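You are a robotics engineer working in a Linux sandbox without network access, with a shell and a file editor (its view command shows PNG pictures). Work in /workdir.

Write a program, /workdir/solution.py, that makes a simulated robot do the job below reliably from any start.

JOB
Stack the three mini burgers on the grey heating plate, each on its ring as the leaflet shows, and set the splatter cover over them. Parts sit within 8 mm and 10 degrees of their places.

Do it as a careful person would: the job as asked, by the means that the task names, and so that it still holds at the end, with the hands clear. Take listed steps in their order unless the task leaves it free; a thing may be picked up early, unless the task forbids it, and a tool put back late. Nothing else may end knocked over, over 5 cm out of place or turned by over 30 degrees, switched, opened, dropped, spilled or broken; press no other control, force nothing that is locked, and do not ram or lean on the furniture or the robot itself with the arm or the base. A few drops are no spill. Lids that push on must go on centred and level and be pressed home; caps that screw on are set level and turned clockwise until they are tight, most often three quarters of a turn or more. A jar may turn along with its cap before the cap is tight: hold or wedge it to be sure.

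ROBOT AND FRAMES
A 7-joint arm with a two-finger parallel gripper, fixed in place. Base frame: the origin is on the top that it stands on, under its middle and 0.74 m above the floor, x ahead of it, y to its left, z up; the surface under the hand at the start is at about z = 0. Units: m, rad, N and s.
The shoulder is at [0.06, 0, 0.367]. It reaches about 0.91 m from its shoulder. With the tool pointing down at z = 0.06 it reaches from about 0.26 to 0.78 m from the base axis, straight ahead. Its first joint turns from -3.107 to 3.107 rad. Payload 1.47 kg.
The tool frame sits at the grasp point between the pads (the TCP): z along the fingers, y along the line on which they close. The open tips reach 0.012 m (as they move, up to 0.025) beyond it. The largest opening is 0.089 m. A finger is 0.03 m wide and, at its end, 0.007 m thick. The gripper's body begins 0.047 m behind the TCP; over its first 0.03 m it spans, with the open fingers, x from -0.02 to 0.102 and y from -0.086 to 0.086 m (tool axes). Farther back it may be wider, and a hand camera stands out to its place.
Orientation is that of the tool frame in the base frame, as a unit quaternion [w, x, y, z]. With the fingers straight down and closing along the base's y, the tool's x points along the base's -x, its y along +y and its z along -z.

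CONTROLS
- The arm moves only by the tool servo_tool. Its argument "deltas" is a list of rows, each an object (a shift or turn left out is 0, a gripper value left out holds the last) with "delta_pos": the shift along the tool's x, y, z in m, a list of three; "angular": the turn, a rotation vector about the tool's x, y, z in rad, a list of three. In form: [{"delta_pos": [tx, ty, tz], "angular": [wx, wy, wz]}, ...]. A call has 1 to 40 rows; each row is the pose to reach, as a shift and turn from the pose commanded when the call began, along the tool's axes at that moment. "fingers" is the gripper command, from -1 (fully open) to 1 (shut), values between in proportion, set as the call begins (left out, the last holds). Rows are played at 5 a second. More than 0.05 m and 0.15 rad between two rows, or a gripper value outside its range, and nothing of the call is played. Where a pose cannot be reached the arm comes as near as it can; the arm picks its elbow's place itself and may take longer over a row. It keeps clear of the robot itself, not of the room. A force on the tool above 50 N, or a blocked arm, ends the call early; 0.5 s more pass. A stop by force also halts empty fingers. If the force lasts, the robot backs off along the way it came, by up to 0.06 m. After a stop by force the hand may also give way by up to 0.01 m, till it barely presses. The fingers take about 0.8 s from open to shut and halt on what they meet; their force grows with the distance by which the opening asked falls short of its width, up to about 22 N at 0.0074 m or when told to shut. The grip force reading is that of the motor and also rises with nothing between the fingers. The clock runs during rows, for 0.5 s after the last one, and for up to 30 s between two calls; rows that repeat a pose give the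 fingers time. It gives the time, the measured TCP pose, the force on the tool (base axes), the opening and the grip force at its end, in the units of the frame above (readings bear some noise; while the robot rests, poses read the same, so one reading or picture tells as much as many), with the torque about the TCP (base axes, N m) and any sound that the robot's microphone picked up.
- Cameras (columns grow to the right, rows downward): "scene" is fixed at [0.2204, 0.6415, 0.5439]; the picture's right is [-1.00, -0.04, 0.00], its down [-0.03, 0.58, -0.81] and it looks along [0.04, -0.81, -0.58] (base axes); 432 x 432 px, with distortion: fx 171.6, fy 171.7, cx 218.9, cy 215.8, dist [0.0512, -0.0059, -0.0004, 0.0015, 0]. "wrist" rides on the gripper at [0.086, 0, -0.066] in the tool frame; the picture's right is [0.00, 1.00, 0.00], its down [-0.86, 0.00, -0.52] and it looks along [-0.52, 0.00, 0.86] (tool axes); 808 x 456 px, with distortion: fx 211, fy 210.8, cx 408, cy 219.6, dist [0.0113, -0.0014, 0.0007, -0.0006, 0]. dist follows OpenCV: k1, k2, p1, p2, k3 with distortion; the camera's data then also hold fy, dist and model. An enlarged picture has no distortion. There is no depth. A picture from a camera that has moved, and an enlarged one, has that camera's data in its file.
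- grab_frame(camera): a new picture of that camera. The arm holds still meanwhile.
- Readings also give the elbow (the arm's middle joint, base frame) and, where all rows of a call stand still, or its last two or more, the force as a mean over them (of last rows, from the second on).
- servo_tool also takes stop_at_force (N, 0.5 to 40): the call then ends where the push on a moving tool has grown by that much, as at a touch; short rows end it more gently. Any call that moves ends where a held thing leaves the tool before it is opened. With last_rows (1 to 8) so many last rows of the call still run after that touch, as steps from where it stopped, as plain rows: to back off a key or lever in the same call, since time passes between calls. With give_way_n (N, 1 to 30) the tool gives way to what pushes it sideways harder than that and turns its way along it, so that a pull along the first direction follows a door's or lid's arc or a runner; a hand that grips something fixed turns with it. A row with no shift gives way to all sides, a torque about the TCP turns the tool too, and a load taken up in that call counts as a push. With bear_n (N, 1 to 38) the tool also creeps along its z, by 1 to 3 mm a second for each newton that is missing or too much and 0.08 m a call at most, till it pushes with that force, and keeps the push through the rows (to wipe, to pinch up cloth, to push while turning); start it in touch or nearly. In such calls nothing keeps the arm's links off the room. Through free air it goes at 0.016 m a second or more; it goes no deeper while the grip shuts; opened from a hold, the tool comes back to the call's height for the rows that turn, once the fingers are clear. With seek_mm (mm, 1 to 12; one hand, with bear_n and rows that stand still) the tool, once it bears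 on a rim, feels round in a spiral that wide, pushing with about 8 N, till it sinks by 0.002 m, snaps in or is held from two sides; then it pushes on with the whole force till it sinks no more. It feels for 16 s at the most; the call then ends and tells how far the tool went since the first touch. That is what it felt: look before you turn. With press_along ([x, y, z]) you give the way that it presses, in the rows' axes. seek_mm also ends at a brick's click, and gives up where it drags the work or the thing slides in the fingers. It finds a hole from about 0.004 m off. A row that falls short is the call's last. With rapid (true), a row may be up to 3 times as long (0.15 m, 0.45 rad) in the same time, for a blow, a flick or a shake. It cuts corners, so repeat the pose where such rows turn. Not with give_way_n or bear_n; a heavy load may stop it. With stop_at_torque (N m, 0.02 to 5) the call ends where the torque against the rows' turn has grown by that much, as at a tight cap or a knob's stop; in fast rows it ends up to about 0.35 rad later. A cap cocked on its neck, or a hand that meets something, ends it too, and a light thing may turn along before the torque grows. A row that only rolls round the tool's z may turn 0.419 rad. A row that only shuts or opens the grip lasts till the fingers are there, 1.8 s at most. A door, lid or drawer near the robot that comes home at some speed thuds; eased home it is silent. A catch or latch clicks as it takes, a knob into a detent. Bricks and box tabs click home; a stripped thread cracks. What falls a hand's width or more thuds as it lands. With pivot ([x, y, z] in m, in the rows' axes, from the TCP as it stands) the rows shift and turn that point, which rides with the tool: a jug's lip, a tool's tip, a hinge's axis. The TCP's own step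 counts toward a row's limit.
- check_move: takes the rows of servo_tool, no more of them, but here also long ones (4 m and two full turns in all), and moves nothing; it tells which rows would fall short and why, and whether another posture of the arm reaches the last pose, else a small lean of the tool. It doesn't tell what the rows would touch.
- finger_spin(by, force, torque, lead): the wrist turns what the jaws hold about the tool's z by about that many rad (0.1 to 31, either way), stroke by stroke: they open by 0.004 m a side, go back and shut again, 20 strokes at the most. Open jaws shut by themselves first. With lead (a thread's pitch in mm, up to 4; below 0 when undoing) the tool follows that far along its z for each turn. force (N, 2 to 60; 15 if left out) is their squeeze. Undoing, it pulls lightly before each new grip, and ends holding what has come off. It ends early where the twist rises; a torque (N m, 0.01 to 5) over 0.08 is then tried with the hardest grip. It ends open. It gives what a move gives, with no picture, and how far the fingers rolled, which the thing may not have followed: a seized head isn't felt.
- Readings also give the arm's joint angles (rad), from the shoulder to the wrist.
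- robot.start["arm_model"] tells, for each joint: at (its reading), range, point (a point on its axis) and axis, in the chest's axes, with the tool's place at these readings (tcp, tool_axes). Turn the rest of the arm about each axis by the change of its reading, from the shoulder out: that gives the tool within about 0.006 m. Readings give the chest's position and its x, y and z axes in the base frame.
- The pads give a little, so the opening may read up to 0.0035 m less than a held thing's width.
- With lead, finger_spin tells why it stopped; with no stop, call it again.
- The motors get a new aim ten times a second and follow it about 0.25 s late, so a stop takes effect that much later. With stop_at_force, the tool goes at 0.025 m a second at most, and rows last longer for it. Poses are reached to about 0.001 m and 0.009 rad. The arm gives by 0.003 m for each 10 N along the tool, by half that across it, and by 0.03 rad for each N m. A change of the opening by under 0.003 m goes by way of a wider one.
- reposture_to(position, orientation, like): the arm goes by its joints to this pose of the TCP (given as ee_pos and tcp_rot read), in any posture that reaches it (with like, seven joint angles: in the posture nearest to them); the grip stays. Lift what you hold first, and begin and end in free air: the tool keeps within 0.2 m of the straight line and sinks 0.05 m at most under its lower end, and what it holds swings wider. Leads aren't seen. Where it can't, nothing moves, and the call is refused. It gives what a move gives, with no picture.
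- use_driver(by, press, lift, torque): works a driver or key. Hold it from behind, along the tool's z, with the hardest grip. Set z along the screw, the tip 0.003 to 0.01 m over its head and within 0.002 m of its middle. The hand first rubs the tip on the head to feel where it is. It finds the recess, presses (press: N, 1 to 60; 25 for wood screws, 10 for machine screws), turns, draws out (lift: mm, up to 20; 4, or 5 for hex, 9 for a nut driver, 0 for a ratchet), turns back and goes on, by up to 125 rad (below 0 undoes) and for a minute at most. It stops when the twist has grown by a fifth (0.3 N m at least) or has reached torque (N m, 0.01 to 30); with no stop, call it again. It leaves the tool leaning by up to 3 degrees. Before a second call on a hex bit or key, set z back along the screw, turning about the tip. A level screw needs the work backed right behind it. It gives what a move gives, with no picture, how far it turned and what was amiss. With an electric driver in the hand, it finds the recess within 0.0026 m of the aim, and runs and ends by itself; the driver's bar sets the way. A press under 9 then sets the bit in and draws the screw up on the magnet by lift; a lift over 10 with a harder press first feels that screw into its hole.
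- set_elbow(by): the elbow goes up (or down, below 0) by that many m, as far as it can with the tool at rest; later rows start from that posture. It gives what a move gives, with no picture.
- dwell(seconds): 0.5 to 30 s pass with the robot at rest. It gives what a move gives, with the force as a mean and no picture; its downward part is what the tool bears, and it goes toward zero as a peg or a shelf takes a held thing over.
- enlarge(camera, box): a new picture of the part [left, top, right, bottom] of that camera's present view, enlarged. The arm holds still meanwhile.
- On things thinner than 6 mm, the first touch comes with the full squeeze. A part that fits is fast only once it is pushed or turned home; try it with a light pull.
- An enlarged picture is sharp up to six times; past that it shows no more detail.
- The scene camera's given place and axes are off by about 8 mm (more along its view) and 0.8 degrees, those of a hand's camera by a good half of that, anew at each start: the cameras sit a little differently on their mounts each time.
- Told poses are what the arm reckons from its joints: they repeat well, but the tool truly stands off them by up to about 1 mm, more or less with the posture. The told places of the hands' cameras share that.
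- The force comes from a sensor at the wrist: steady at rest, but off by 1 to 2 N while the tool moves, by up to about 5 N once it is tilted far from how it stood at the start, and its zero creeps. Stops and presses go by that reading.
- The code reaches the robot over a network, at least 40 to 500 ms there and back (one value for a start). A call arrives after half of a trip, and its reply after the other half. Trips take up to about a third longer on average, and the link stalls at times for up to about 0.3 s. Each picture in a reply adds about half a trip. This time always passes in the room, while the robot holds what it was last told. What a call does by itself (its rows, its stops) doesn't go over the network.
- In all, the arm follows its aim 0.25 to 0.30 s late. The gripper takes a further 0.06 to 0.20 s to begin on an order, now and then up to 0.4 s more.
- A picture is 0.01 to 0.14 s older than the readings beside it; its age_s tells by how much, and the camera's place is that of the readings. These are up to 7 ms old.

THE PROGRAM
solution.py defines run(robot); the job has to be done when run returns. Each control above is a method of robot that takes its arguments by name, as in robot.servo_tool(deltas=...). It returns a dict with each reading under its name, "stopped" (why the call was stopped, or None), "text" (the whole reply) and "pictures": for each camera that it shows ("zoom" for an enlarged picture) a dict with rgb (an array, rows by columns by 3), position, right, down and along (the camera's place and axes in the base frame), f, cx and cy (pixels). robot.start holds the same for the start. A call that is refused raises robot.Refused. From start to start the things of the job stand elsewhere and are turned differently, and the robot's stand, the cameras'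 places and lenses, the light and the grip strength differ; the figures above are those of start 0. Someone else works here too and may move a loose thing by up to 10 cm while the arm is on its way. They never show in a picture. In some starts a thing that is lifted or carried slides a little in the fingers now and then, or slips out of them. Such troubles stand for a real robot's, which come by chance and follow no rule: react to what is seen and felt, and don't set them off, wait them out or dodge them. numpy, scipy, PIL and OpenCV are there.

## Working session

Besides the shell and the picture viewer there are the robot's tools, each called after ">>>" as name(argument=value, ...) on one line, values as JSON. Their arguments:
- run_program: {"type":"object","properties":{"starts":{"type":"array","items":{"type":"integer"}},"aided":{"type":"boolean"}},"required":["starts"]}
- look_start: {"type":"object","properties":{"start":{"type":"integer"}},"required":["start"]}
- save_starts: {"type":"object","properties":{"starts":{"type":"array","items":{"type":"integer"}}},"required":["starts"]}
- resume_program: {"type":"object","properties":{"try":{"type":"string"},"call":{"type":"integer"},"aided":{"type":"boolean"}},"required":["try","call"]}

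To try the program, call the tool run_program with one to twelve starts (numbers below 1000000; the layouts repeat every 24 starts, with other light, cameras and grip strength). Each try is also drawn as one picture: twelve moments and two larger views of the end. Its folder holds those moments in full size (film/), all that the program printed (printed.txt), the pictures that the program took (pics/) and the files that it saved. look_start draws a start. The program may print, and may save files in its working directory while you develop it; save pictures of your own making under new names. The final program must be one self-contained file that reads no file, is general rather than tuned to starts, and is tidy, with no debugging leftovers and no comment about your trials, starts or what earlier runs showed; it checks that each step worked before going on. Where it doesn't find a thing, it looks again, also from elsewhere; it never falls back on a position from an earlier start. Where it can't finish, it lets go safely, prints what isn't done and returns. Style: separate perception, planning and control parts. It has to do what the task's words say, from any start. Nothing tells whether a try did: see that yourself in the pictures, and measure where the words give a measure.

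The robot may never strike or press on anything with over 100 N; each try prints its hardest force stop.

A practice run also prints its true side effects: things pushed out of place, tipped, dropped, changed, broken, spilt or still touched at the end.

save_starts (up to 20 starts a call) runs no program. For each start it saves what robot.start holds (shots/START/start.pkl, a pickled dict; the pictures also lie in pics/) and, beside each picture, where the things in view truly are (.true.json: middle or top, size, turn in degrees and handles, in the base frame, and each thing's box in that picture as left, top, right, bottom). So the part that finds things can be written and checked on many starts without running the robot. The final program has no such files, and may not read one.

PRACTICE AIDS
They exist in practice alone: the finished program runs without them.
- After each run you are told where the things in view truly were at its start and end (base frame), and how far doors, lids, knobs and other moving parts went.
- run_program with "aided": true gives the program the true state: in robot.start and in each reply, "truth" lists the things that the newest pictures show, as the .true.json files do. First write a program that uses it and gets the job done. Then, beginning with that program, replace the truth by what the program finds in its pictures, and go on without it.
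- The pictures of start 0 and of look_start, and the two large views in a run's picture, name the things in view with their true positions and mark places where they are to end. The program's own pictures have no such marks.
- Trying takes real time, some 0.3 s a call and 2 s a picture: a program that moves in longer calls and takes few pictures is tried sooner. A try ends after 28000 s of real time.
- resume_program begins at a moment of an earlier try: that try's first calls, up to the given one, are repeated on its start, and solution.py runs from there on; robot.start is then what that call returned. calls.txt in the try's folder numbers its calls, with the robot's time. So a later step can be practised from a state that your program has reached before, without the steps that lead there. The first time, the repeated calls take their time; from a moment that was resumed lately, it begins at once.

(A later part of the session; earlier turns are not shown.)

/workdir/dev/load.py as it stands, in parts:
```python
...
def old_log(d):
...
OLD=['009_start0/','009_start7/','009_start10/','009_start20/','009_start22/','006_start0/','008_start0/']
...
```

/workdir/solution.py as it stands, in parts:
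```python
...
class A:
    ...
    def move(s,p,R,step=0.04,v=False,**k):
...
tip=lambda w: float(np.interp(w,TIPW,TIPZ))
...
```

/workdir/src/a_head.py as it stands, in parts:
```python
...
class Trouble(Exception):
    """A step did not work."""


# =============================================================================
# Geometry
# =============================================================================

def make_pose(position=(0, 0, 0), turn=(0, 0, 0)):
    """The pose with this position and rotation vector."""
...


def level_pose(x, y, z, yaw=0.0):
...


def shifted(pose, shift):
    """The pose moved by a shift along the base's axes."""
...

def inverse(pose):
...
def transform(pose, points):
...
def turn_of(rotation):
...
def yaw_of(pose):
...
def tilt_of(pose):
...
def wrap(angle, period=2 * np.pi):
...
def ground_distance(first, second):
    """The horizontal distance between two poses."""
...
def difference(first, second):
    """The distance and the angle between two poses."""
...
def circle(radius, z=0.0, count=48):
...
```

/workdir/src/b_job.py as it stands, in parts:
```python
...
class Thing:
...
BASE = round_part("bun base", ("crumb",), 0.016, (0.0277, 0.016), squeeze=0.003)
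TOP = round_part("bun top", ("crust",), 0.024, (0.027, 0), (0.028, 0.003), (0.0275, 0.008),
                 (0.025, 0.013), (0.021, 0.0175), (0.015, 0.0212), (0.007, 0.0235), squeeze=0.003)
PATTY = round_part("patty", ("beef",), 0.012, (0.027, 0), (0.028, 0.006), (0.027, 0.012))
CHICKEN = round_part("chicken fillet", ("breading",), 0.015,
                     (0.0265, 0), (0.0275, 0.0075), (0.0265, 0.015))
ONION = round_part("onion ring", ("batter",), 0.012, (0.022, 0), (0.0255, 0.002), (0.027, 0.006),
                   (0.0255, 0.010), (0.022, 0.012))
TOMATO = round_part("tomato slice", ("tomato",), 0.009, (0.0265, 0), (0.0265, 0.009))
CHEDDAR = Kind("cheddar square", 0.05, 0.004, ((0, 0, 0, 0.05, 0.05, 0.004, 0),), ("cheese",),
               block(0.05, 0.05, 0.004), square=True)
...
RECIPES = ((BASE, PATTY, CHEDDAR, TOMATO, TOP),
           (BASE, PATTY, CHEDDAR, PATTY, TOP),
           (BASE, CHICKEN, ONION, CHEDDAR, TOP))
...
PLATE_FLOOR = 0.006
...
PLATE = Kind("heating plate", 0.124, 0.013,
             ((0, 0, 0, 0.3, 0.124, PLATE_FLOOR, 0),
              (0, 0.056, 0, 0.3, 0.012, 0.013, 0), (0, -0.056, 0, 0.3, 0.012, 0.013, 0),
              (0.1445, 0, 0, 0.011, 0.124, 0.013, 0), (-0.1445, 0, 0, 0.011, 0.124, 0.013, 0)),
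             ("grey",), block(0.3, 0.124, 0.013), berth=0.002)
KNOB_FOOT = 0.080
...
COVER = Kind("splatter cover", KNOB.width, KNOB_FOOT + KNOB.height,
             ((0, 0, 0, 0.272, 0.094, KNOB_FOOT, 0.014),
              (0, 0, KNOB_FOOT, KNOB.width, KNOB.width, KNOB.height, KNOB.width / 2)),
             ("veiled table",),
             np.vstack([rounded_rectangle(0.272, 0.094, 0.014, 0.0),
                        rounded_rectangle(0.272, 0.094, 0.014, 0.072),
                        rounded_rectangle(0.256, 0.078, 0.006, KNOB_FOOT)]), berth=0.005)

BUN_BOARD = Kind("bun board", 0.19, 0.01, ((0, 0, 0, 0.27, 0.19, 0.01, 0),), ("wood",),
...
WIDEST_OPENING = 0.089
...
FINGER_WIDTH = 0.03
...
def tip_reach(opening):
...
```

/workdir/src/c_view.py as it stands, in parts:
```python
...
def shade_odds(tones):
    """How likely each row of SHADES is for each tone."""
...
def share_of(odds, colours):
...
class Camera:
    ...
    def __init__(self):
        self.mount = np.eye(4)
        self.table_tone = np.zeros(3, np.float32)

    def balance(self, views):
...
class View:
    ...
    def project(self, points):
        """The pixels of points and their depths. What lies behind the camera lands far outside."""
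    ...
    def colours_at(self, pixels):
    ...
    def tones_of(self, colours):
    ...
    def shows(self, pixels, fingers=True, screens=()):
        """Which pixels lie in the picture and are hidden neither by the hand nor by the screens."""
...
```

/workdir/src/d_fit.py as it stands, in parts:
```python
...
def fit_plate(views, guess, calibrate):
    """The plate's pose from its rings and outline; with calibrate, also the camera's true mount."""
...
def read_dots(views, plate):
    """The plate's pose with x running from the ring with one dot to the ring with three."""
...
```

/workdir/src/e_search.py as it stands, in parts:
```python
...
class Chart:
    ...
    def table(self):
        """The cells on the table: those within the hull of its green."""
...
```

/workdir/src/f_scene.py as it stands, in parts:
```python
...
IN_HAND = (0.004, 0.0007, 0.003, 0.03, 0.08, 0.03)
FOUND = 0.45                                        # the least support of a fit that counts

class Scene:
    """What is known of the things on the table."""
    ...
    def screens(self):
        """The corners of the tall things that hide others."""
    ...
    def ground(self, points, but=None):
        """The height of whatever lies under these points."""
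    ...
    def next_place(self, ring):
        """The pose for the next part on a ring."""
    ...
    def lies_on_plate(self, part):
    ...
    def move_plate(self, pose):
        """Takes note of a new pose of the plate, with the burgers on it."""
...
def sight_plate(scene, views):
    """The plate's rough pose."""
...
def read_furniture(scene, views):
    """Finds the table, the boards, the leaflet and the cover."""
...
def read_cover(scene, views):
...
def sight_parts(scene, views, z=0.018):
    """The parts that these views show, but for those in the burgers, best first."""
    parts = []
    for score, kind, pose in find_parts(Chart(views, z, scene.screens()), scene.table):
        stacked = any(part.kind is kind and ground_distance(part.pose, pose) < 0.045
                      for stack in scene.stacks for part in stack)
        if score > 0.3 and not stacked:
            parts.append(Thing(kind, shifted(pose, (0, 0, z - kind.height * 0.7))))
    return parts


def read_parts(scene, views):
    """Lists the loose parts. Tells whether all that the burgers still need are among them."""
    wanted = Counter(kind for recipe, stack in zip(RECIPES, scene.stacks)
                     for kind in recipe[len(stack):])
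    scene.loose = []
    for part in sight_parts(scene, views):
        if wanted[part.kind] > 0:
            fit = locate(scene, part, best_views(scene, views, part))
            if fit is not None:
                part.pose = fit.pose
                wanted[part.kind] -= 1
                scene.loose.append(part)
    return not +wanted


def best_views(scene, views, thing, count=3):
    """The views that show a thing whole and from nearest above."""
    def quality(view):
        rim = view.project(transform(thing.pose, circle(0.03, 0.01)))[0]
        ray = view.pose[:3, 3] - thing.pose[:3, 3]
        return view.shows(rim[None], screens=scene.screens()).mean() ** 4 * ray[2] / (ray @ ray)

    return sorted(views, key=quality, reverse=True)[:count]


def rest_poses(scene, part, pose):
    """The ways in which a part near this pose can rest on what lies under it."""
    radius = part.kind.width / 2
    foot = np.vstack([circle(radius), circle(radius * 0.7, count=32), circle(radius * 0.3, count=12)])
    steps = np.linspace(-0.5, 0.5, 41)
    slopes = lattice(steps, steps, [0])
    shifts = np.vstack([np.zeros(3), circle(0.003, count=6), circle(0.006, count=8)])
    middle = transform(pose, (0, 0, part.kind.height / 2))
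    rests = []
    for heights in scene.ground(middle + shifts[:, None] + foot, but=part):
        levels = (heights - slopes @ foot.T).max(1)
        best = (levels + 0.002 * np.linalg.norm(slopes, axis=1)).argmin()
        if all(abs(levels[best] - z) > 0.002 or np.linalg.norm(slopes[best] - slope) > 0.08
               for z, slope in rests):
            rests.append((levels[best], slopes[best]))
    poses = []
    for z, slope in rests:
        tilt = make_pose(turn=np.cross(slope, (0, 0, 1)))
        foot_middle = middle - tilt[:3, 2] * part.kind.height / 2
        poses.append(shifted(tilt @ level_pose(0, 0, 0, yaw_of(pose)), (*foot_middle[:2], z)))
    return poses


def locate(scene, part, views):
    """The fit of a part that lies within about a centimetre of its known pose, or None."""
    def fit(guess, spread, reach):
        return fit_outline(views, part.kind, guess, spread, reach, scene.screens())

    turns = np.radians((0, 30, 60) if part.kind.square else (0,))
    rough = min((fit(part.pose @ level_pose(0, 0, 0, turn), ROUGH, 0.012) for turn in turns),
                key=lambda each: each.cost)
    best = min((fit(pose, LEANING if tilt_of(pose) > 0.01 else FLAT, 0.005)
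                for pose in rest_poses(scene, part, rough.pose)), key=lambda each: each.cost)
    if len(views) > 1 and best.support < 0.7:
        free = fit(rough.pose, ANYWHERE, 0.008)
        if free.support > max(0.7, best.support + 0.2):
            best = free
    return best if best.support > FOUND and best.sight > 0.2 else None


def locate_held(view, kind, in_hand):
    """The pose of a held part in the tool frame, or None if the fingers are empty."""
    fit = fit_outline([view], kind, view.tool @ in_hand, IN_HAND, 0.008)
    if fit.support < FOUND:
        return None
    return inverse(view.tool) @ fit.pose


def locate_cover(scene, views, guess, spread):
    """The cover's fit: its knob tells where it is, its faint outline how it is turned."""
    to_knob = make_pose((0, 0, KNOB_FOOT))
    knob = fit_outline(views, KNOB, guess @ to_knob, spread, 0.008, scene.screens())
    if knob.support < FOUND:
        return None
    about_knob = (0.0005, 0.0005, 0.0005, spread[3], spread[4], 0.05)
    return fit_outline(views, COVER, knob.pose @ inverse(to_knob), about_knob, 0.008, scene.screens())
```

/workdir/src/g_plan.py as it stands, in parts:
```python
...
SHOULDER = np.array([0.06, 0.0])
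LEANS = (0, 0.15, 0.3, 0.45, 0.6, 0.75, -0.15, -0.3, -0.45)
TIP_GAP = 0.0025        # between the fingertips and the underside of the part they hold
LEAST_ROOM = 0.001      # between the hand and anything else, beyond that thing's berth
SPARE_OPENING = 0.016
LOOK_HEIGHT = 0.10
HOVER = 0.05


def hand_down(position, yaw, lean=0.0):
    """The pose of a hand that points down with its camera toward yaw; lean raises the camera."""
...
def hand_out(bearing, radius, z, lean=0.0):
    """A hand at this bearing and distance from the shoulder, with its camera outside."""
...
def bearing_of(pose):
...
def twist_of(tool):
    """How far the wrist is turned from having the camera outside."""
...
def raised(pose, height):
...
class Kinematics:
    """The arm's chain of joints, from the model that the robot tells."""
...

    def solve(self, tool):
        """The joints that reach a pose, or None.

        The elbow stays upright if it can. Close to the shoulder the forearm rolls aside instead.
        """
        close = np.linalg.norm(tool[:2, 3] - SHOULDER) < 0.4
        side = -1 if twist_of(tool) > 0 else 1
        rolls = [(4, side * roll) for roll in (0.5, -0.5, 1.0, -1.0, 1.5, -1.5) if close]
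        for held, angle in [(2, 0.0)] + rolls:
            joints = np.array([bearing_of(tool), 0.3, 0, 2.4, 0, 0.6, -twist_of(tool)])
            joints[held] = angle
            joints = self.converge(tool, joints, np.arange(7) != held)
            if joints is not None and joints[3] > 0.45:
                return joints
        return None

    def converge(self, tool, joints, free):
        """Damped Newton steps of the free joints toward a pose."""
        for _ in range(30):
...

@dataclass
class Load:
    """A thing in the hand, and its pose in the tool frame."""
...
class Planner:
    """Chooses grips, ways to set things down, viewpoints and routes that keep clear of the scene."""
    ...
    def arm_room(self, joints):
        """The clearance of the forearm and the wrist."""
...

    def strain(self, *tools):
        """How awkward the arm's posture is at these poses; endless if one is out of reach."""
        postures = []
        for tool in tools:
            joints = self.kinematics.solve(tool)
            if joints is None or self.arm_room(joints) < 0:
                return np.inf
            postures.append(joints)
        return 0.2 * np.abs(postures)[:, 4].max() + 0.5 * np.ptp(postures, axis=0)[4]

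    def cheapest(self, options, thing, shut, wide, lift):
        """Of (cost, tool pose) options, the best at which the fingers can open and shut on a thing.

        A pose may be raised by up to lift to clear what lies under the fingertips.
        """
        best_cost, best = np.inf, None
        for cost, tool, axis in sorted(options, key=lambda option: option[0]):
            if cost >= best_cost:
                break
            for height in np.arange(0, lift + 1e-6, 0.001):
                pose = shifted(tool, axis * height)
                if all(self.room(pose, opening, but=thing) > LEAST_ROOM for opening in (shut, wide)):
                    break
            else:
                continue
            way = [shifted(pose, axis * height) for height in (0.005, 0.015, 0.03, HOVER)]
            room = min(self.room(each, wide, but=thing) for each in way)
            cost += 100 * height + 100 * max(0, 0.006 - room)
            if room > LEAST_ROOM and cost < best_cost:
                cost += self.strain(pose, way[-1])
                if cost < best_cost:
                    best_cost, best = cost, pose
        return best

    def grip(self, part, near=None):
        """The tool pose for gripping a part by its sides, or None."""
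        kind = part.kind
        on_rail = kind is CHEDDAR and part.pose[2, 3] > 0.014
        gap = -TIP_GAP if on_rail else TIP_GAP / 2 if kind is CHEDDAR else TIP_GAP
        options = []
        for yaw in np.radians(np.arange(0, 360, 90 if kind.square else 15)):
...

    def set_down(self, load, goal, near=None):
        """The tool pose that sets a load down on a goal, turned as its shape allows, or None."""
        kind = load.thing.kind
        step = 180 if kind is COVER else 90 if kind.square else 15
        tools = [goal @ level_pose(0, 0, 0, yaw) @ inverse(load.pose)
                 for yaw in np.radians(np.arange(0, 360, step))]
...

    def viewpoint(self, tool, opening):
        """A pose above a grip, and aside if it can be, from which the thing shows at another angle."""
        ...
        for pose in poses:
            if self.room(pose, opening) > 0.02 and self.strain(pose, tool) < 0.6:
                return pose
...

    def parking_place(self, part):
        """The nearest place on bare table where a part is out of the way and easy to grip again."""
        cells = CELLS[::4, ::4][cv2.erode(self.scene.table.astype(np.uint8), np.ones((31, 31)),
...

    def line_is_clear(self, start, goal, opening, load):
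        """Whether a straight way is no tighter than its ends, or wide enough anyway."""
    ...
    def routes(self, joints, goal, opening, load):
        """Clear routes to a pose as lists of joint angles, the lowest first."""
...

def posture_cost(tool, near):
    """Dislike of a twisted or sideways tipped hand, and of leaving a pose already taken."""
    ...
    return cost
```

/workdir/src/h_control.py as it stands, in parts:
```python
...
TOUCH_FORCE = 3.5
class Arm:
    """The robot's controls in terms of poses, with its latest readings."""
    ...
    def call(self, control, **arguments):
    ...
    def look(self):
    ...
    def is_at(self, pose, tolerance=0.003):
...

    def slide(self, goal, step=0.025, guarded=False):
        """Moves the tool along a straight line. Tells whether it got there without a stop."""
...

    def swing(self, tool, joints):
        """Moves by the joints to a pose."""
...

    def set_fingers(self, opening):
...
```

```bash
cd /workdir; python - <<'E'
s=open('src/g_plan.py').read()
a=s.index('    def solve(self, tool):'); b=s.index('@dataclass\nclass Load')
s=s[:a]+'''    def solve(self, tool):
        """The joints that reach a pose with the elbow up and the least roll in the arm, or None."""
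        joints = np.array([bearing_of(tool), 0.3, 0, 2.2, 0, 0.7, -twist_of(tool)])
        for round_ in range(32):
            pose, points, axes = self.chain(joints)
            error = np.r_[tool[:3, 3] - pose[:3, 3], 0.3 * turn_of(tool @ inverse(pose))]
            jacobian = np.vstack([np.cross(axes, pose[:3, 3] - points).T, 0.3 * axes.T])
            solver = jacobian.T @ np.linalg.inv(jacobian @ jacobian.T + 3e-5 * np.eye(6))
            unroll = (solver @ jacobian - np.eye(7)) @ (joints * (0, 0, 1, 0, 1, 0, 0)) * (round_ < 22)
            if np.linalg.norm(error) < 1e-4 and np.abs(unroll).max() < 0.02:
                return joints if joints[3] > 0.45 and abs(joints[2]) < 0.9 else None
            step = solver @ error + unroll
            step *= min(1, 0.5 / (np.abs(step).max() + 1e-9))
            joints = np.clip(joints + step, self.limits[:, 0] + 0.06, self.limits[:, 1] - 0.06)
        return None


'''+s[b:]
a=s.index('    def strain('); b=s.index('    def viewpoint(')
s=s[:a]+'''    def strain(self, *tools):
        """How awkward the arm's posture is at these poses; endless if one is out of reach."""
        postures = []
        for tool in tools:
            joints = self.kinematics.solve(tool)
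            if joints is None or self.arm_room(joints) < 0:
                return np.inf
            postures.append(joints)
        roll = np.abs(postures)[:, [2, 4]].sum(1).max()
        return 0.3 * roll + 3 * max(0.0, np.max(postures, axis=0)[3] - 3.02)

    def cheapest(self, options, thing, lift, later=lambda key: 0.0):
        """The best of some (cost, tool pose, key) options for holding a thing, as (cost, pose).

        The fingers must be able to open and shut there, and to come and go along the thing's
        axis. A pose may be raised by up to lift to clear what lies under the fingertips.
        later tells by an option's key what it will cost afterwards.
        """
        shut = thing.kind.width
        wide, axis = shut + SPARE_OPENING, thing.pose[:3, 2]
        best = (np.inf, None)
        for cost, tool, key in sorted(options, key=lambda option: option[0]):
            if cost >= best[0]:
                break
            cost += later(key)
            heights = np.arange(0, lift + 1e-6, 0.001) if cost < best[0] else ()
            height = next((height for height in heights if all(
                self.room(shifted(tool, axis * height), opening, but=thing) > LEAST_ROOM
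                for opening in (shut, wide))), None)
            if height is None:
                continue
            way = [shifted(tool, axis * (height + more)) for more in (0, 0.005, 0.015, 0.03, HOVER)]
            room = min(self.room(pose, wide, but=thing) for pose in way[1:])
            cost += 100 * height + 100 * max(0, 0.006 - room)
            if room > LEAST_ROOM and cost < best[0]:
                cost += self.strain(way[0], way[-1])
                if cost < best[0]:
                    best = (cost, way[0])
        return best

    def grip(self, thing, goal=None, near=None):
        """The tool pose for gripping a thing so that it can be set down on a goal, or None."""
        kind = thing.kind
        gap, lift = TIP_GAP, min(0.004, kind.height - TIP_GAP - 0.004)
        if kind is COVER:
            gap += KNOB_FOOT
        elif kind is CHEDDAR:
            gap, lift = -TIP_GAP, TIP_GAP + 0.002

        @lru_cache(maxsize=None)
        def later(key):
            if goal is None:
                return 0.0
            return self.set_down_cost(Load(thing, inverse(grip_pose(kind, gap, *key))), goal)[0]

        options = []
        for yaw in np.radians(np.arange(0, 360, 90 if kind.square else 15)):
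            for lean in LEANS:
                tool = thing.pose @ grip_pose(kind, gap, yaw, lean)
                cost = abs(lean) * (1.2 if lean > 0 else 1.6) + posture_cost(tool, near)
                if kind is COVER:
                    cost += abs(np.cos(yaw))
                options.append((cost, tool, (yaw if kind is COVER else 0.0, lean)))
        return self.cheapest(options, thing, lift, later)[1]

    def set_down_cost(self, load, goal, near=None):
        """The best tool pose for setting a load on a goal, turned as its shape allows, with its cost."""
        thing = load.thing
        step = 180 if thing.kind is COVER else 90 if thing.kind.square else 15
        tools = [goal @ level_pose(0, 0, 0, yaw) @ inverse(load.pose)
                 for yaw in np.radians(np.arange(0, 360, step))]
        options = [(posture_cost(tool, near), tool, None) for tool in tools]
        return self.cheapest(options, thing, goal[:3, 2], 0.006)

'''+s[b:]
s=s.replace("def cheapest(self, options, thing, lift,","def cheapest(self, options, thing, axis, lift,")
s=s.replace('''        shut = thing.kind.width
        wide, axis = shut + SPARE_OPENING, thing.pose[:3, 2]
''','''        shut, wide = thing.kind.width, thing.kind.width + SPARE_OPENING
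''').replace("come and go along the thing's\n        axis. A pose","come and go along the\n        axis. A pose")
s=s.replace("self.cheapest(options, thing, lift, later)","self.cheapest(options, thing, thing.pose[:3, 2], lift, later)")
s=s.replace("set_down_cost","set_down")
s=s.replace("-0.15, -0.3, -0.45)","-0.15, -0.3, -0.45, -0.6)")
s=s.replace("self.strain(pose, tool) < 0.6","self.strain(pose) < 0.5")
s=s.replace('''def posture_cost(''','''def grip_pose(kind, gap, yaw, lean):
    """The tool's pose in a thing's frame for a grip with the lowest point of the tips at gap."""
    # A leaning finger meets the thing near the lower corner of its tip.
    along = min(FINGER_WIDTH / 2, 0.003 / max(1e-6, abs(np.sin(lean))))
    contact = (np.sign(lean) * (along - FINGER_WIDTH / 2), 0, tip_reach(kind.width))
    return hand_down((0, 0, gap + along * abs(np.sin(lean))), yaw, lean) @ make_pose(np.negative(contact))


def posture_cost(''')
open('src/g_plan.py','w').write(s)

s=open('src/h_control.py').read()
a=s.index('    def slide('); b=s.index('    def swing(')
s=s[:a]+'''    def follow(self, goal, parts, **extras):
        """Moves the tool along a straight line, in rows that end at these parts of the way."""
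        change = inverse(self.tool) @ goal
        rows = [{"delta_pos": (change[:3, 3] * part).tolist(),
                 "angular": (turn_of(change) * part).tolist()} for part in parts]
        self.call("servo_tool", deltas=rows, **extras)

    def slide(self, goal):
        """Moves the tool straight through free air. Tells whether it got there."""
        shift, turn = difference(self.tool, goal)
        count = int(min(39, max(shift / 0.025, turn / 0.1))) + 1
        self.follow(goal, np.arange(1, count + 1) / count)
        return self.is_at(goal)

    def feel_to(self, goal):
        """Moves the tool straight, ever more slowly, till a touch. Tells how far it stayed short."""
        way = max(difference(self.tool, goal)[0], 0.001)
        left = np.r_[np.arange(0.0, 0.004, 0.001), 0.004, 0.006, np.arange(0.009, 0.12, 0.004)]
        self.follow(goal, 1 - left[left < way][::-1] / way, stop_at_force=TOUCH_FORCE)
        return difference(self.tool, goal)[0] if self.reading["stopped"] else 0.0

'''+s[b:]
open('src/h_control.py','w').write(s)

s=open('src/f_scene.py').read()
s=s.replace('''        stacked = any(part.kind is kind and ground_distance(part.pose, pose) < 0.045
                      for stack in scene.stacks for part in stack)
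        if score > 0.3 and not stacked:
''','''        stacked = any(stack[-1].kind is kind and ground_distance(stack[-1].pose, pose) < 0.045
                      for stack in scene.stacks if stack)
        if score > 0.3 and not stacked:
''')
a=s.index('def read_parts('); b=s.index('def best_views(')
s=s[:a]+'''def read_parts(scene, views):
    """Lists the loose parts. Tells whether all that the burgers still need are among them."""
    wanted = Counter(kind for recipe, stack in zip(RECIPES, scene.stacks)
                     for kind in recipe[len(stack):])
    scene.loose = []
    for z in (0.018, 0.045, 0.075):
        for part in sight_parts(scene, views, z) if +wanted else ():
            known = any(ground_distance(part.pose, other.pose) < 0.03 for other in scene.loose)
            if wanted[part.kind] > 0 and not known and refit(scene, part, best_views(scene, views, part)):
                wanted[part.kind] -= 1
                scene.loose.append(part)
    return not +wanted


def follow_parts(scene, view):
    """Takes note of loose parts that a view shows at a new place."""
    for seen in sight_parts(scene, [view]):
        alike = sorted((part for part in scene.loose if part.kind is seen.kind),
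                       key=lambda part: ground_distance(part.pose, seen.pose))
        if not alike or ground_distance(seen.pose, view.tool) > 0.25 \\
                or ground_distance(alike[0].pose, seen.pose) < 0.008:
            continue
        if not refit(scene, seen, [view], but=alike[0], least=0.65):
            continue
        for part in alike:
            distance = ground_distance(part.pose, seen.pose)
            if distance < 0.02 or distance < 0.2 and is_gone(scene, part, view):
                part.pose = seen.pose
                break


def is_gone(scene, part, view):
    """Whether a view shows a part's place without the part's colours."""
    points = transform(part.pose, circle(0.019, part.kind.height * 0.8))
    pixels = view.project(points)[0][None]
    shown = view.shows(pixels, screens=scene.screens())
    share = share_of(shade_odds(view.tones_of(view.colours_at(pixels))), part.kind.colours)
    return shown.mean() > 0.3 and share[shown].mean() < 0.3


'''+s[b:]
a=s.index('def rest_poses('); b=s.index('def locate_held(')
t=s[a:b]
t=t.replace("def rest_poses(scene, part, pose):","def rest_poses(scene, part, pose, but):").replace("foot, but=part)","foot, but)")
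t=t.replace('''def locate(scene, part, views):
    """The fit of a part that lies within about a centimetre of its known pose, or None."""''','''def refit(scene, part, views, but=None, least=FOUND):
    """Corrects the pose of a part that lies within about a centimetre of it. Tells if it is there."""''')
t=t.replace('''                for pose in rest_poses(scene, part, rough.pose)), key=lambda each: each.cost)''','''                for pose in rest_poses(scene, part, rough.pose, but or part)),
               key=lambda each: each.cost)''')
t=t.replace('''    return best if best.support > FOUND and best.sight > 0.2 else None
''','''    if best.support < least or best.sight < 0.2:
        return False
    part.pose = best.pose
    return True
''')
s=s[:a]+t+s[b:]
open('src/f_scene.py','w').write(s)
E
cat > src/i_steps.py <<'E'


# =============================================================================
# The job's steps
# =============================================================================

SURVEY_BEARINGS = np.array([-1.4, -0.7, 0.0, 0.7, 1.4])
MOST_TROUBLES = 14


class Job:
    """Surveys the table, builds the burgers layer by layer and covers them."""

    def __init__(self, robot):
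        self.arm, self.scene = Arm(robot), Scene()
        self.planner = Planner(Kinematics(robot.start), self.scene)
        self.load = None
        self.settings = Counter()       # how often a part was set on each (ring, layer)
        self.covered = False

    # ---- Moving about ----

    def go(self, goal):
        """Brings the hand to a pose through free air."""
        arm, planner = self.arm, self.planner
        posture = planner.kinematics.solve(goal)
        for attempt in range(4):
            near = difference(arm.tool, goal)[0] < 0.16 and (
                posture is None or np.abs(posture - arm.joints).max() < 0.6)
            if near and attempt != 1 and planner.line_is_clear(arm.tool, goal, arm.opening, self.load):
                arrived = arm.slide(goal)
            else:
                route = next(planner.routes(arm.joints, goal, arm.opening, self.load), None)
                if route is None:
                    raise Trouble("there is no clear way for the hand")
                arrived = all(self.sweep(joints) for joints in route)
            if arrived:
                return
            if self.load is not None:
                self.check_load()
        raise Trouble("the hand does not get where it should")

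    def sweep(self, goal):
        """Moves the joints straight to a posture, or else the tool along the same way."""
        arm, chain = self.arm, self.planner.kinematics.chain
        stages = int(abs(goal[0] - arm.joints[0])) + 1
        for joints in np.linspace(arm.joints, goal, stages + 1)[1:]:
            try:
                arrived = arm.swing(chain(joints)[0], joints)
            except Trouble:
                count = int(np.abs(joints - arm.joints).max() / 0.4) + 1
                arrived = all(arm.slide(chain(each)[0])
                              for each in np.linspace(arm.joints, joints, count + 1)[1:])
            if not arrived:
                return False
        return True

    def look_from(self, poses):
        """Views from those of the poses that the hand can get to."""
        views = []
        for pose in poses:
            if self.planner.room(pose, self.arm.opening, self.load) < 0.02 \
                    or self.planner.strain(pose) == np.inf:
                continue
            try:
                self.go(pose)
            except Trouble as trouble:
                print(f"A viewpoint is left out: {trouble}.")
                continue
            views.append(self.arm.look())
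        return views

    def look_round(self, radius, z, lean, twist=0.0):
        """Views from a row of bearings, beginning at the nearer end."""
        bearings = SURVEY_BEARINGS[::-1] if bearing_of(self.arm.tool) > 0 else SURVEY_BEARINGS
        return self.look_from(hand_out(bearing, radius, z, lean) @ level_pose(0, 0, 0, twist)
                              for bearing in bearings)

    def look_at_plate(self, count=4):
        """Views of the plate from different sides and heights."""
        poses = []
        for along, z, twist, lean in ((0.0, 0.23, 0.0, 0.3), (0.06, 0.17, 1.6, 0.0),
                                      (0.0, 0.16, 0.0, 0.0), (-0.06, 0.17, -1.6, 0.0))[:count]:
            spot = self.scene.plate.pose @ make_pose((along, 0, 0))
            radius = max(np.linalg.norm(spot[:2, 3] - SHOULDER), 0.26 + 0.25 * lean)
            poses.append(hand_out(bearing_of(spot), radius, z, lean) @ level_pose(0, 0, 0, twist))
        return self.look_from(poses)

    # ---- Finding things ----

    def survey(self):
        """Finds all things anew. The first time, it also calibrates the camera."""
        arm, scene = self.arm, self.scene
        first = not arm.camera.calibrated
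        arm.set_fingers(WIDEST_OPENING)
        if first:
            self.go(hand_out(bearing_of(arm.tool), 0.36, 0.35, 0.2))
        views = self.look_round(0.42, 0.39, 0.45)
        if len(views) < 2:
            raise Trouble("the table cannot be surveyed")
        if first:
            arm.camera.balance(views)
            scene.plate = Thing(PLATE, sight_plate(scene, views))
            read_furniture(scene, views)
            read_cover(scene, views)
        views += self.measure_plate(views, calibrate=first)
        arm.camera.calibrated = True
        read_furniture(scene, views)
        read_cover(scene, views)
        complete = read_parts(scene, views)
        while self.drop_disturbed(views):
            complete = read_parts(scene, views)
        for radius, z, lean, twist in ((0.28, 0.24, 0.0, 1.5), (0.58, 0.36, 0.5, 0.0)):
            if not complete:
                views += self.look_round(radius, z, lean, twist)
                complete = read_parts(scene, views)

    def measure_plate(self, wide_views, calibrate=False):
        """Measures the plate's pose, given views from afar. Returns the close views it took."""
        scene = self.scene
        if not calibrate:
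            rough = sight_plate(scene, wide_views)
            turn = wrap(yaw_of(rough) - yaw_of(scene.plate.pose), np.pi)
            scene.move_plate(level_pose(*rough[:3, 3], yaw_of(scene.plate.pose) + turn))
        views = self.look_at_plate()
        if len(views) < 2:
            raise Trouble("the plate cannot be seen from near")
        fit = fit_plate(views + wide_views, scene.plate.pose, calibrate)
        if fit.support < FOUND:
            raise Trouble("the plate's outline does not fit")
        scene.move_plate(read_dots(views, fit.pose) if calibrate else fit.pose)
        return views

    def drop_disturbed(self, views):
        """Takes the top parts that are no longer in their places off the burgers' lists."""
        scene, disturbed = self.scene, False
        for stack in filter(None, scene.stacks):
            top = Thing(stack[-1].kind, stack[-1].pose)
            if any(ground_distance(top.pose, part.pose) < 0.055 for part in scene.loose):
                continue
            nearest = best_views(scene, views, top, 2)
            if refit(scene, top, nearest, but=stack[-1]):
                moved = ground_distance(top.pose, stack[-1].pose) > 0.005
            else:
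                moved = all(is_gone(scene, top, view) for view in nearest)
            if moved:
                stack.pop()
                disturbed = True
        return disturbed

    def check_plate(self, view):
        """Raises a Trouble if a view shows that the plate is not where it was."""
        pose = self.scene.plate.pose
        fit = fit_outline([view], PLATE, pose, FLAT, 0.008, self.scene.screens())
        if fit.sight > 0.3 and (fit.support < 0.3 or ground_distance(fit.pose, pose) > 0.0035
                                or abs(wrap(yaw_of(fit.pose) - yaw_of(pose))) > 0.03):
            raise Trouble("the plate is not where it was")

    def find(self, thing, views):
        """Corrects a part's or the cover's pose from close views. Tells whether it is there."""
        if thing.kind is not COVER:
            return refit(self.scene, thing, views)
        fit = locate_cover(self.scene, views, thing.pose, STANDING)
        if fit is not None:
            thing.pose = fit.pose
        return fit is not None

    # ---- Handling a thing ----

    def plan_grip(self, thing, goal, near=None):
        grip = self.planner.grip(thing, goal, near)
        if grip is None:
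            raise Trouble(f"there is no way to grip the {thing.kind.name}")
        return grip

    def approach(self, thing, goal):
        """Brings the open hand just above a thing, looking twice on the way. Returns the grip."""
        arm, opening = self.arm, thing.kind.width + SPARE_OPENING
        for _ in range(3):
            grip = self.plan_grip(thing, goal)
            self.go(self.planner.viewpoint(grip, arm.opening))
            far = arm.look()
            follow_parts(self.scene, far)
            if not self.find(thing, [far]):
                break
            if ground_distance(thing.pose, arm.tool) > 0.13:
                continue
            grip = self.plan_grip(thing, goal, grip)
            arm.set_fingers(opening)
            self.go(shifted(grip, thing.pose[:3, 2] * ABOVE))
            close, before = arm.look(), thing.pose
            if not self.find(thing, [close]):
                follow_parts(self.scene, close)
            elif ground_distance(thing.pose, before) < 0.006 and self.find(thing, [far, close]):
                return self.plan_grip(thing, goal, grip)
        raise Trouble(f"the {thing.kind.name} is not where it was")

    def pick(self, thing, grip):
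        """Grips a thing, lifts it and checks that it came along."""
        arm, kind, axis = self.arm, thing.kind, thing.pose[:3, 2]
        self.go(shifted(grip, axis * ABOVE))
        short = arm.feel_to(grip)
        if short > 0.004:
            arm.slide(shifted(grip, axis * HOVER))
            raise Trouble(f"a finger met something at the {kind.name}")
        if short:
            arm.slide(shifted(arm.tool, axis * 0.002))
        arm.set_fingers(kind.width - kind.squeeze)
        in_hand = inverse(arm.tool) @ thing.pose
        in_hand[1, 3] = 0.0
        self.load = Load(thing, in_hand)
        arm.slide(shifted(grip, axis * HOVER))
        self.check_load()

    def check_load(self):
        """Looks how the load sits in the hand, and returns the view. A lost load is a Trouble."""
        arm, load = self.arm, self.load
        view = arm.look()
        in_hand = locate_held(self.scene, view, load.thing.kind, load.pose)
        if in_hand is None:
            self.let_go()
            raise Lost(f"the {load.thing.kind.name} is not in the hand")
        load.pose = in_hand
        return view

    def let_go(self):
        """Opens the hand and notes its load as lying under it."""
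        arm, thing = self.arm, self.load.thing
        pose = arm.tool @ self.load.pose
        arm.set_fingers(thing.kind.width + SPARE_OPENING)
        height = self.scene.ground(pose[None, :3, 3], but=thing)[0]
        thing.pose, self.load = level_pose(*pose[:2, 3], height, yaw_of(pose)), None

    def plan_set_down(self, goal, near=None):
        tool = self.planner.set_down(self.load, goal, near)[1]
        if tool is None:
            raise Trouble(f"there is no way to set the {self.load.thing.kind.name} down")
        return tool

    def put(self, goal):
        """Carries the load to a goal, sets it down gently and returns a view from above."""
        arm, thing = self.arm, self.load.thing
        tool = self.plan_set_down(goal)
        height = COVER_HOVER if thing.kind is COVER else HOVER
        self.go(raised(tool, height))
        view = self.check_load()
        if self.scene.plate.heights(goal[None, :3, 3])[0]:
            self.check_plate(view)
        tool = self.plan_set_down(goal, tool)
        if not arm.slide(raised(tool, height if thing.kind is COVER else 0.018)):
            self.check_load()
        if thing.kind is COVER:
            arm.slide(raised(tool, 0.02))
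        short = arm.feel_to(raised(tool, 0.0003))
        print("short", round(short, 4))
        self.let_go()
        arm.slide(raised(tool, HOVER))
        return arm.look()

    def transfer(self, thing, goal):
        """Moves a thing to a goal and looks where it came to lie."""
        grip = self.approach(thing, goal)
        if self.adopt(thing):
            self.arm.slide(raised(self.arm.tool, 0.02))
            return
        self.pick(thing, grip)
        view = self.put(goal)
        if not self.find(thing, [view]):
            raise Lost(f"the {thing.kind.name} is not where it was set down")
        self.adopt(thing)

    # ---- The burgers and the cover ----

    def open_rings(self):
        """The rings that still lack their part of the leaflet's present step."""
        stacks = self.scene.stacks
        layer = min(map(len, stacks))
        return [ring for ring, stack in enumerate(stacks) if len(stack) == layer < len(RECIPES[ring])]

    def adopt(self, thing):
        """Counts a thing as done if it sits well in a place that waits for it."""
        scene = self.scene
        if thing.kind is COVER:
            seat = raised(scene.plate.pose, PLATE_FLOOR)
            self.covered = sits_at(thing, seat, 0.004, np.pi)
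            return self.covered
        for ring in self.open_rings():
            stack = scene.stacks[ring]
            tolerance = min(0.0025 + 0.0012 * self.settings[ring, len(stack)], 0.0065)
            if RECIPES[ring][len(stack)] is thing.kind \
                    and sits_at(thing, scene.next_place(ring), tolerance, np.pi / 2):
                scene.loose.remove(thing)
                stack.append(thing)
                return True
        return False

    def next_move(self):
        """The next part to move and its goal. What lies astray on the plate goes first."""
        scene, planner = self.scene, self.planner
        strays = [part for part in scene.loose if scene.lies_on_plate(part)]
        moves = [(part, ring) for ring in self.open_rings() for part in strays or scene.loose
                 if part.kind is RECIPES[ring][len(scene.stacks[ring])]
                 and all(other is part or ground_distance(other.pose, scene.next_place(ring)) > 0.062
                         for other in strays)]
        moves.sort(key=lambda move: ground_distance(move[0].pose, scene.next_place(move[1])))
        for part, ring in moves:
            if planner.grip(part, scene.next_place(ring)) is not None:
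                self.settings[ring, len(scene.stacks[ring])] += 1
                return part, scene.next_place(ring)
        wanted = [part for part, _ in moves]
        in_the_way = [other for part in wanted for other in scene.loose
                      if ground_distance(part.pose, other.pose) < 0.14 and other not in wanted]
        for part in strays + wanted + in_the_way:
            for place in planner.parking_places(part):
                if planner.grip(part, place) is not None:
                    return part, place
        raise Trouble("no part for the next step can be found or gripped")

    def step(self):
        """Does the next move of the job."""
        if self.open_rings():
            self.transfer(*self.next_move())
        elif self.drop_disturbed(self.look_at_plate(1)):
            raise Trouble("a burger has been disturbed")
        else:
            self.transfer(self.scene.cover, raised(self.scene.plate.pose, PLATE_FLOOR))

    def unload(self):
        """Sets down whatever the hand still holds, where it does no harm."""
        if self.load is None:
            return
        thing = self.load.thing
        for place in [thing.pose] + self.planner.parking_places(thing):
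            try:
                if self.load is not None:
                    self.put(place)
            except Trouble as trouble:
                print(f"Setting down failed: {trouble}.")
        if self.load is not None:
            self.arm.feel_to(raised(self.arm.tool, -0.1))
            self.let_go()

    def withdraw(self):
        """Takes the empty hand well above the table."""
        try:
            self.go(hand_out(bearing_of(self.arm.tool), 0.36, 0.32, 0.2))
        except Trouble:
            self.arm.slide(raised(self.arm.tool, 0.1))

    def work(self):
        """Works till the cover is on, surveying the table anew after a trouble."""
        surveyed, troubles = False, 0
        for _ in range(60):
            try:
                if not surveyed:
                    self.survey()
                    surveyed = True
                self.step()
            except Trouble as trouble:
                print(f"Trouble: {trouble}.")
                troubles += 1
                surveyed = surveyed and isinstance(trouble, Lost)
                self.unload()
            if self.covered or troubles == MOST_TROUBLES:
                break
        self.withdraw()

    def report(self):
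        if self.covered:
            print("Done: the three burgers are stacked and covered.")
            return
        for ring, (recipe, stack) in enumerate(zip(RECIPES, self.scene.stacks), 1):
            if len(stack) < len(recipe):
                print(f"Not done: burger {ring} lacks", ", ".join(k.name for k in recipe[len(stack):]))
        print("Not done: the cover is not in its place.")


def sits_at(thing, place, tolerance, period):
    """Whether a thing lies level at a place, and turned to it if it is not round."""
    turn = wrap(yaw_of(thing.pose) - yaw_of(place), period)
    return (ground_distance(thing.pose, place) < tolerance and tilt_of(thing.pose) < 0.08
            and abs(thing.pose[2, 3] - place[2, 3]) < 0.003
            and (abs(turn) < 0.09 or not (thing.kind.square or thing.kind is COVER)))


def run(robot):
    job = Job(robot)
    job.work()
    job.report()
E
python - <<'E'
s=open('/workdir/src/a_head.py').read()
s=s.replace('''    """A step did not work."""
''','''    """A step did not work."""


class Lost(Trouble):
    """A thing has got away, but should lie near where it was last known."""
''')
open('/workdir/src/a_head.py','w').write(s)
s=open('/workdir/src/c_view.py').read()
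s=s.replace('''        self.mount = np.eye(4)
''','''        self.mount, self.calibrated = np.eye(4), False
''')
open('/workdir/src/c_view.py','w').write(s)
s=open('/workdir/src/g_plan.py').read()
s=s.replace("HOVER = 0.05\n","ABOVE = 0.04\nHOVER = 0.05\nCOVER_HOVER = 0.09\n").replace("def parking_place(","def parking_places(").replace("The nearest place on bare","The nearest places on bare")
open('/workdir/src/g_plan.py','w').write(s)
s=open('/workdir/src/b_job.py').read()
s=s.replace("KNOB_FOOT)]), berth=0.005)","KNOB_FOOT)]),\n             berth=0.005, squeeze=0.012)")
open('/workdir/src/b_job.py','w').write(s)
s=open('/workdir/src/f_scene.py').read()
a=s.index('def locate_held('); b=s.index('def locate_cover(')
s=s[:a]+'''def locate_held(scene, view, kind, in_hand):
    """The pose of a held thing in the tool frame, or None if the fingers are empty."""
    if kind is COVER:
        fit = locate_cover(scene, [view], view.tool @ in_hand, HANGING)
    else:
        # The spreads are meant along the tool's axes, so the part's frame is turned to match them.
        turn = yaw_of(inverse(in_hand))
        turn = level_pose(0, 0, 0, turn - wrap(turn, np.pi / 2) * kind.square)
        in_hand = in_hand @ turn
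        fit = fit_outline([view], kind, view.tool @ in_hand, IN_HAND, 0.008)
    if fit is None or fit.support < FOUND and kind is not COVER:
        return None
    return inverse(view.tool) @ fit.pose


'''+s[b:]
s=s.replace("FOUND = 0.45","STANDING = (0.01, 0.01, 0.0005, 0.002, 0.002, 0.1)  # spreads of the cover's pose\nHANGING = (0.002, 0.002, 0.002, 0.01, 0.01, 0.1)\nFOUND = 0.45")
open('/workdir/src/f_scene.py','w').write(s)
E
cat > dev/wrap.py <<'E'


# ---- dev logging ----
import pickle as _pk, time as _tm, traceback as _tb
_LOG=[]; _STATE={'t':0,'truth':None}
_NM={'mini bun base':BASE,'mini bun top':TOP,'mini patty':PATTY,'chicken fillet':CHICKEN,'onion ring':ONION,'tomato slice':TOMATO,'cheddar square':CHEDDAR,'heating plate':PLATE,'splatter cover':COVER}
_f=open('dev.txt','w')
def _say(*a): print('%6.1f'%_STATE['t'],*a,file=_f,flush=True)
_print=print
def print(*a,**k):
    if 'file' not in k: _say('PRINT',*a)
    _print(*a,**k)
class _Proxy:
    def __init__(s,r): s.r=r; s.start=r.start; s.Refused=r.Refused; _LOG.append(('start',{},_strip(r.start)))
    def __getattr__(s,n):
        def f(**k):
            try: rep=getattr(s.r,n)(**k)
            except s.r.Refused as e: _LOG.append((n,k,str(e))); _say('REFUSED',n,e); raise
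            _LOG.append((n,k,_strip(rep))); _STATE['t']=rep.get('time_s',_STATE['t']); _STATE['n']=len(_LOG)-1
            if rep.get('truth'): _STATE['truth']=rep['truth']
            if rep.get('stopped') or rep.get('sound'): _say('#%d STOP'%(len(_LOG)-1),n,rep.get('stopped'),rep.get('sound'),rep.get('wrist_force'))
            return rep
        return f
def _strip(rep):
    d=dict(rep); d['pictures']={k:dict(p,rgb=cv2.imencode('.png',np.asarray(p['rgb']),[16,1])[1]) for k,p in (rep.get('pictures') or {}).items()}; return d
def _err(kind,pose):
    T=[t for t in _STATE['truth'] or [] if _NM.get(t['name']) is kind]
    c=transform(pose,(0,0,kind.height/2)); s='at %s tilt %.0f'%(c.round(4),np.degrees(tilt_of(pose)))
    if T:
        t=min(T,key=lambda t:np.linalg.norm(c-t['centre'])); s+=' ERR %s true tilt %s'%(((c-t['centre'])*1000).round(1),t['tilt'])
        if kind.square or kind in (COVER,PLATE): s+=' yawerr %.1f'%np.degrees(wrap(yaw_of(pose)-np.radians(t['yaw']),np.pi/2))
    return s
_fo=fit_outline
def fit_outline(*a,**k):
    f=_fo(*a,**k); _STATE.setdefault('fits',[]).append(f); return f
def _sup(pose):
    F=_STATE.pop('fits',[]); m=[f for f in F if pose is not None and np.allclose(f.pose,pose,atol=1e-6)]
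    return ('sup %.2f sight %.2f'%(m[-1].support,m[-1].sight)) if m else 'sups %s'%[round(f.support,2) for f in F[-5:]]
def _hook(name,after):
    o=getattr(Job,name)
    def g(self,*a,**k):
        _STATE.pop('fits',None)
        try: r=o(self,*a,**k)
        except Trouble: _say('#%s'%_STATE.get('n'),name,'raised',_sup(None)); raise
        after(self,r,*a,**k); return r
    setattr(Job,name,g)
_hook('find',lambda s,r,t,v: _say('#%d find'%_STATE['n'],t.kind.name,len(v),r,_err(t.kind,t.pose),_sup(t.pose if r else None)))
_hook('check_load',lambda s,r: _say('#%d held'%_STATE['n'],(s.load.pose[:3,3]*1000).round(1),'w',s.arm.opening,'g',s.arm.reading['grip_force'],_err(s.load.thing.kind,s.arm.tool@s.load.pose),_sup(s.arm.tool@s.load.pose)))
_hook('next_move',lambda s,r: _say('MOVE',r[0].kind.name,r[0].pose[:3,3].round(3),'->',r[1][:3,3].round(4)))
_hook('approach',lambda s,r,t,g: _say('grip twist %.2f lean %.2f'%(twist_of(r),np.arcsin((inverse(t.pose)@r)[2,0])),'in hand',((inverse(r)@t.pose)[:3,3]*1000).round(1)))
_hook('let_go',lambda s,r: _say('let go twist %.2f'%twist_of(s.arm.tool),s.arm.joints.round(2),s.arm.reading['wrist_force']))
_hook('adopt',lambda s,r,t: r and _say('adopted',t.kind.name))
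_hook('check_plate',lambda s,r,v: _say('plate',((_STATE['fits'][-1].pose-s.scene.plate.pose)[:2,3]*1000).round(1),_sup(None)))
_hook('survey',lambda s,r: _say('SURVEY',len(s.scene.loose),'plate',_err(PLATE,s.scene.plate.pose),'mount',s.arm.camera.mount[:3,3].round(4),turn_of(s.arm.camera.mount).round(4)))
_run=run
def run(robot):
    try: _run(_Proxy(robot))
    except Exception: _say(_tb.format_exc()); raise
    finally: _say('cpu',_tm.process_time()); _pk.dump(_LOG,open('replay.pkl','wb'))
E
cat > dev/build.py <<'E'
import glob,sys
s=''.join(open(f).read() for f in sorted(glob.glob('/workdir/src/*.py')))
if 'final' not in sys.argv: s+=open('/workdir/dev/wrap.py').read()
open('/workdir/solution.py','w').write(s); compile(s,'solution.py','exec'); print(len(s.splitlines()),'lines')
E
python dev/build.py
cat > /tmp/v.py <<'E'
exec(open('/workdir/dev/load.py').read())
K=Kinematics(pickle.load(open('shots/0/start.pkl','rb')))
for d in [OLD[0],OLD[4]]:
    V=old_log(d); S=V[:9]; sc=Scene(); t0=time.time()
    f=fit_plate(S,sight_plate(sc,S[:5]),True); sc.plate=Thing(PLATE,read_dots(S[5:],f.pose))
    read_furniture(sc,S); read_cover(sc,S); print(d,read_parts(sc,S),time.time()-t0)
    pl=Planner(K,sc)
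    for p in sc.loose+[sc.cover]:
        goal=sc.next_place(0) if p.kind is not COVER else raised(sc.plate.pose,.006)
        t0=time.time(); g=pl.grip(p,goal); t1=time.time()
        s='%-8s %s tilt %2.0f'%(p.kind.name[:8],p.pose[:3,3],np.degrees(tilt_of(p.pose)))
        if g is None: print(s,'NO GRIP'); continue
        ih=inverse(g)@p.pose; c,sd=pl.set_down(Load(p,ih),goal); t2=time.time()
        r=next(pl.routes(K.solve(raised(g,HOVER)),raised(sd,HOVER),p.kind.width,Load(p,ih)),None) if sd is not None else None
        print(s,'twist %5.2f lean %5.2f'%(twist_of(g),np.arcsin((inverse(p.pose)@g)[2,0])),'set %.2f'%c,'%.2f'%twist_of(sd) if sd is not None else None,'route',r and len(r),'t %.2f %.2f %.2f'%(t1-t0,t2-t1,time.time()-t2),len(pl.parking_places(p)))
E
python /tmp/v.py
```

```text
1729 lines
009_start0/ True 8.245813131332397
cheddar  [ 0.4158 -0.5186  0.0176] tilt  0 twist -0.60 lean  0.00 set 0.51 -1.08 route 3 t 0.31 0.04 0.09 5
cheddar  [ 0.4159 -0.6064  0.0176] tilt  0 twist -0.53 lean  0.00 set 0.51 -1.08 route 3 t 0.32 0.04 0.13 5
cheddar  [ 0.4153 -0.4317  0.0178] tilt  0 twist -0.69 lean  0.00 set 0.51 -1.08 route 3 t 0.32 0.04 0.07 5
bun base [ 0.5233  0.2708 -0.0006] tilt  0 twist -0.01 lean -0.00 set 0.11 -1.08 route 4 t 0.10 0.09 0.11 5
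bun base [0.1867 0.3069 0.0053] tilt 18 twist -1.26 lean -0.15 set 0.23 -1.07 route 3 t 1.56 0.14 0.10 5
patty    [ 0.2769 -0.4005  0.0101] tilt  0 twist  0.03 lean  0.00 set 0.14 -1.08 route 1 t 0.10 0.08 0.04 5
patty    [ 0.2351 -0.5121  0.0098] tilt  0 twist -0.08 lean -0.00 set 0.14 -1.08 route 1 t 0.10 0.08 0.03 5
bun base [0.2018 0.0589 0.0092] tilt  0 twist  0.13 lean -0.30 set 0.28 -1.07 route 3 t 2.75 0.17 0.08 5
chicken  [ 0.1796 -0.2989 -0.0003] tilt  0 twist  1.10 lean -0.00 set 0.11 -1.08 route 1 t 0.42 0.08 0.07 5
tomato s [ 0.4372 -0.6968 -0.0005] tilt  0 twist -0.09 lean  0.45 set 0.46 1.81 route 3 t 2.88 0.31 0.14 5
patty    [ 0.56   -0.4472 -0.0003] tilt  0 twist -0.58 lean -0.00 set 0.14 -1.08 route 3 t 0.13 0.08 0.12 5
bun top  [0.4042 0.163  0.0063] tilt 11 twist -0.41 lean -0.00 set 0.14 -1.08 route 3 t 0.40 0.08 0.07 5
onion ri [ 0.3209 -0.6804 -0.0003] tilt  0 twist -0.38 lean  0.15 set 0.40 -1.88 route 3 t 1.44 0.31 0.11 5
bun top  [0.4337 0.0271 0.0002] tilt  0 twist -0.13 lean  0.00 set 0.14 -1.08 route 3 t 0.09 0.07 0.05 5
bun top  [0.2919 0.0256 0.0084] tilt 18 twist  1.56 lean -0.00 set 0.14 -1.08 route 1 t 0.97 0.08 0.12 5
splatter [ 0.439  -0.2108  0.    ] tilt  0 twist  0.75 lean  0.00 set 0.03 0.75 route 1 t 0.03 0.01 0.02 5
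009_start22/ True 7.496040105819702
bun base [ 0.4123  0.5381 -0.0002] tilt  0 twist  0.05 lean  0.15 set 0.02 0.05 route 1 t 0.21 0.03 0.04 5
cheddar  [ 0.4134 -0.2573  0.0179] tilt  0 NO GRIP
patty    [ 0.2001 -0.037   0.01  ] tilt  0 NO GRIP
bun base [ 0.1599  0.0649 -0.0002] tilt  0 NO GRIP
cheddar  [ 0.4133 -0.1699  0.0178] tilt  0 NO GRIP
cheddar  [ 0.4136 -0.0817  0.0176] tilt  0 NO GRIP
patty    [ 0.1399 -0.3531  0.0004] tilt  0 twist  0.04 lean  0.15 set 0.02 0.05 route 3 t 0.24 0.03 0.11 5
bun base [0.1465 0.6465 0.0103] tilt  0 twist -0.06 lean  0.15 set 0.02 0.05 route 1 t 0.23 0.03 0.03 5
patty    [ 0.0573 -0.2637  0.0002] tilt  0 twist  0.01 lean  0.15 set 0.02 0.05 route 3 t 0.68 0.03 0.23 5
tomato s [ 0.5501 -0.1041 -0.    ] tilt  0 twist -0.12 lean  0.15 set 0.02 0.05 route 3 t 0.25 0.03 0.26 5
chicken  [ 0.2363 -0.1994  0.0101] tilt  0 twist  0.09 lean  0.15 set 0.02 0.05 route 3 t 0.78 0.03 0.19 5
bun top  [0.285  0.4196 0.0069] tilt 14 twist -1.12 lean  0.15 set 0.02 0.05 route 3 t 0.43 0.03 0.07 5
bun top  [0.1417 0.4298 0.0102] tilt  0 twist -0.04 lean  0.15 set 0.02 0.05 route 1 t 0.22 0.03 0.02 5
bun top  [0.3006 0.2687 0.0102] tilt  7 twist -0.45 lean  0.15 set 0.02 0.05 route 1 t 0.41 0.04 0.02 5
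onion ri [ 0.3307 -0.0893  0.01  ] tilt  0 twist  0.01 lean  0.15 set 0.02 0.05 route 3 t 0.24 0.03 0.08 5
splatter [0.4355 0.1519 0.    ] tilt  0 twist -0.35 lean  0.00 set 0.02 -0.50 route 1 t 0.03 0.01 0.02 5
```

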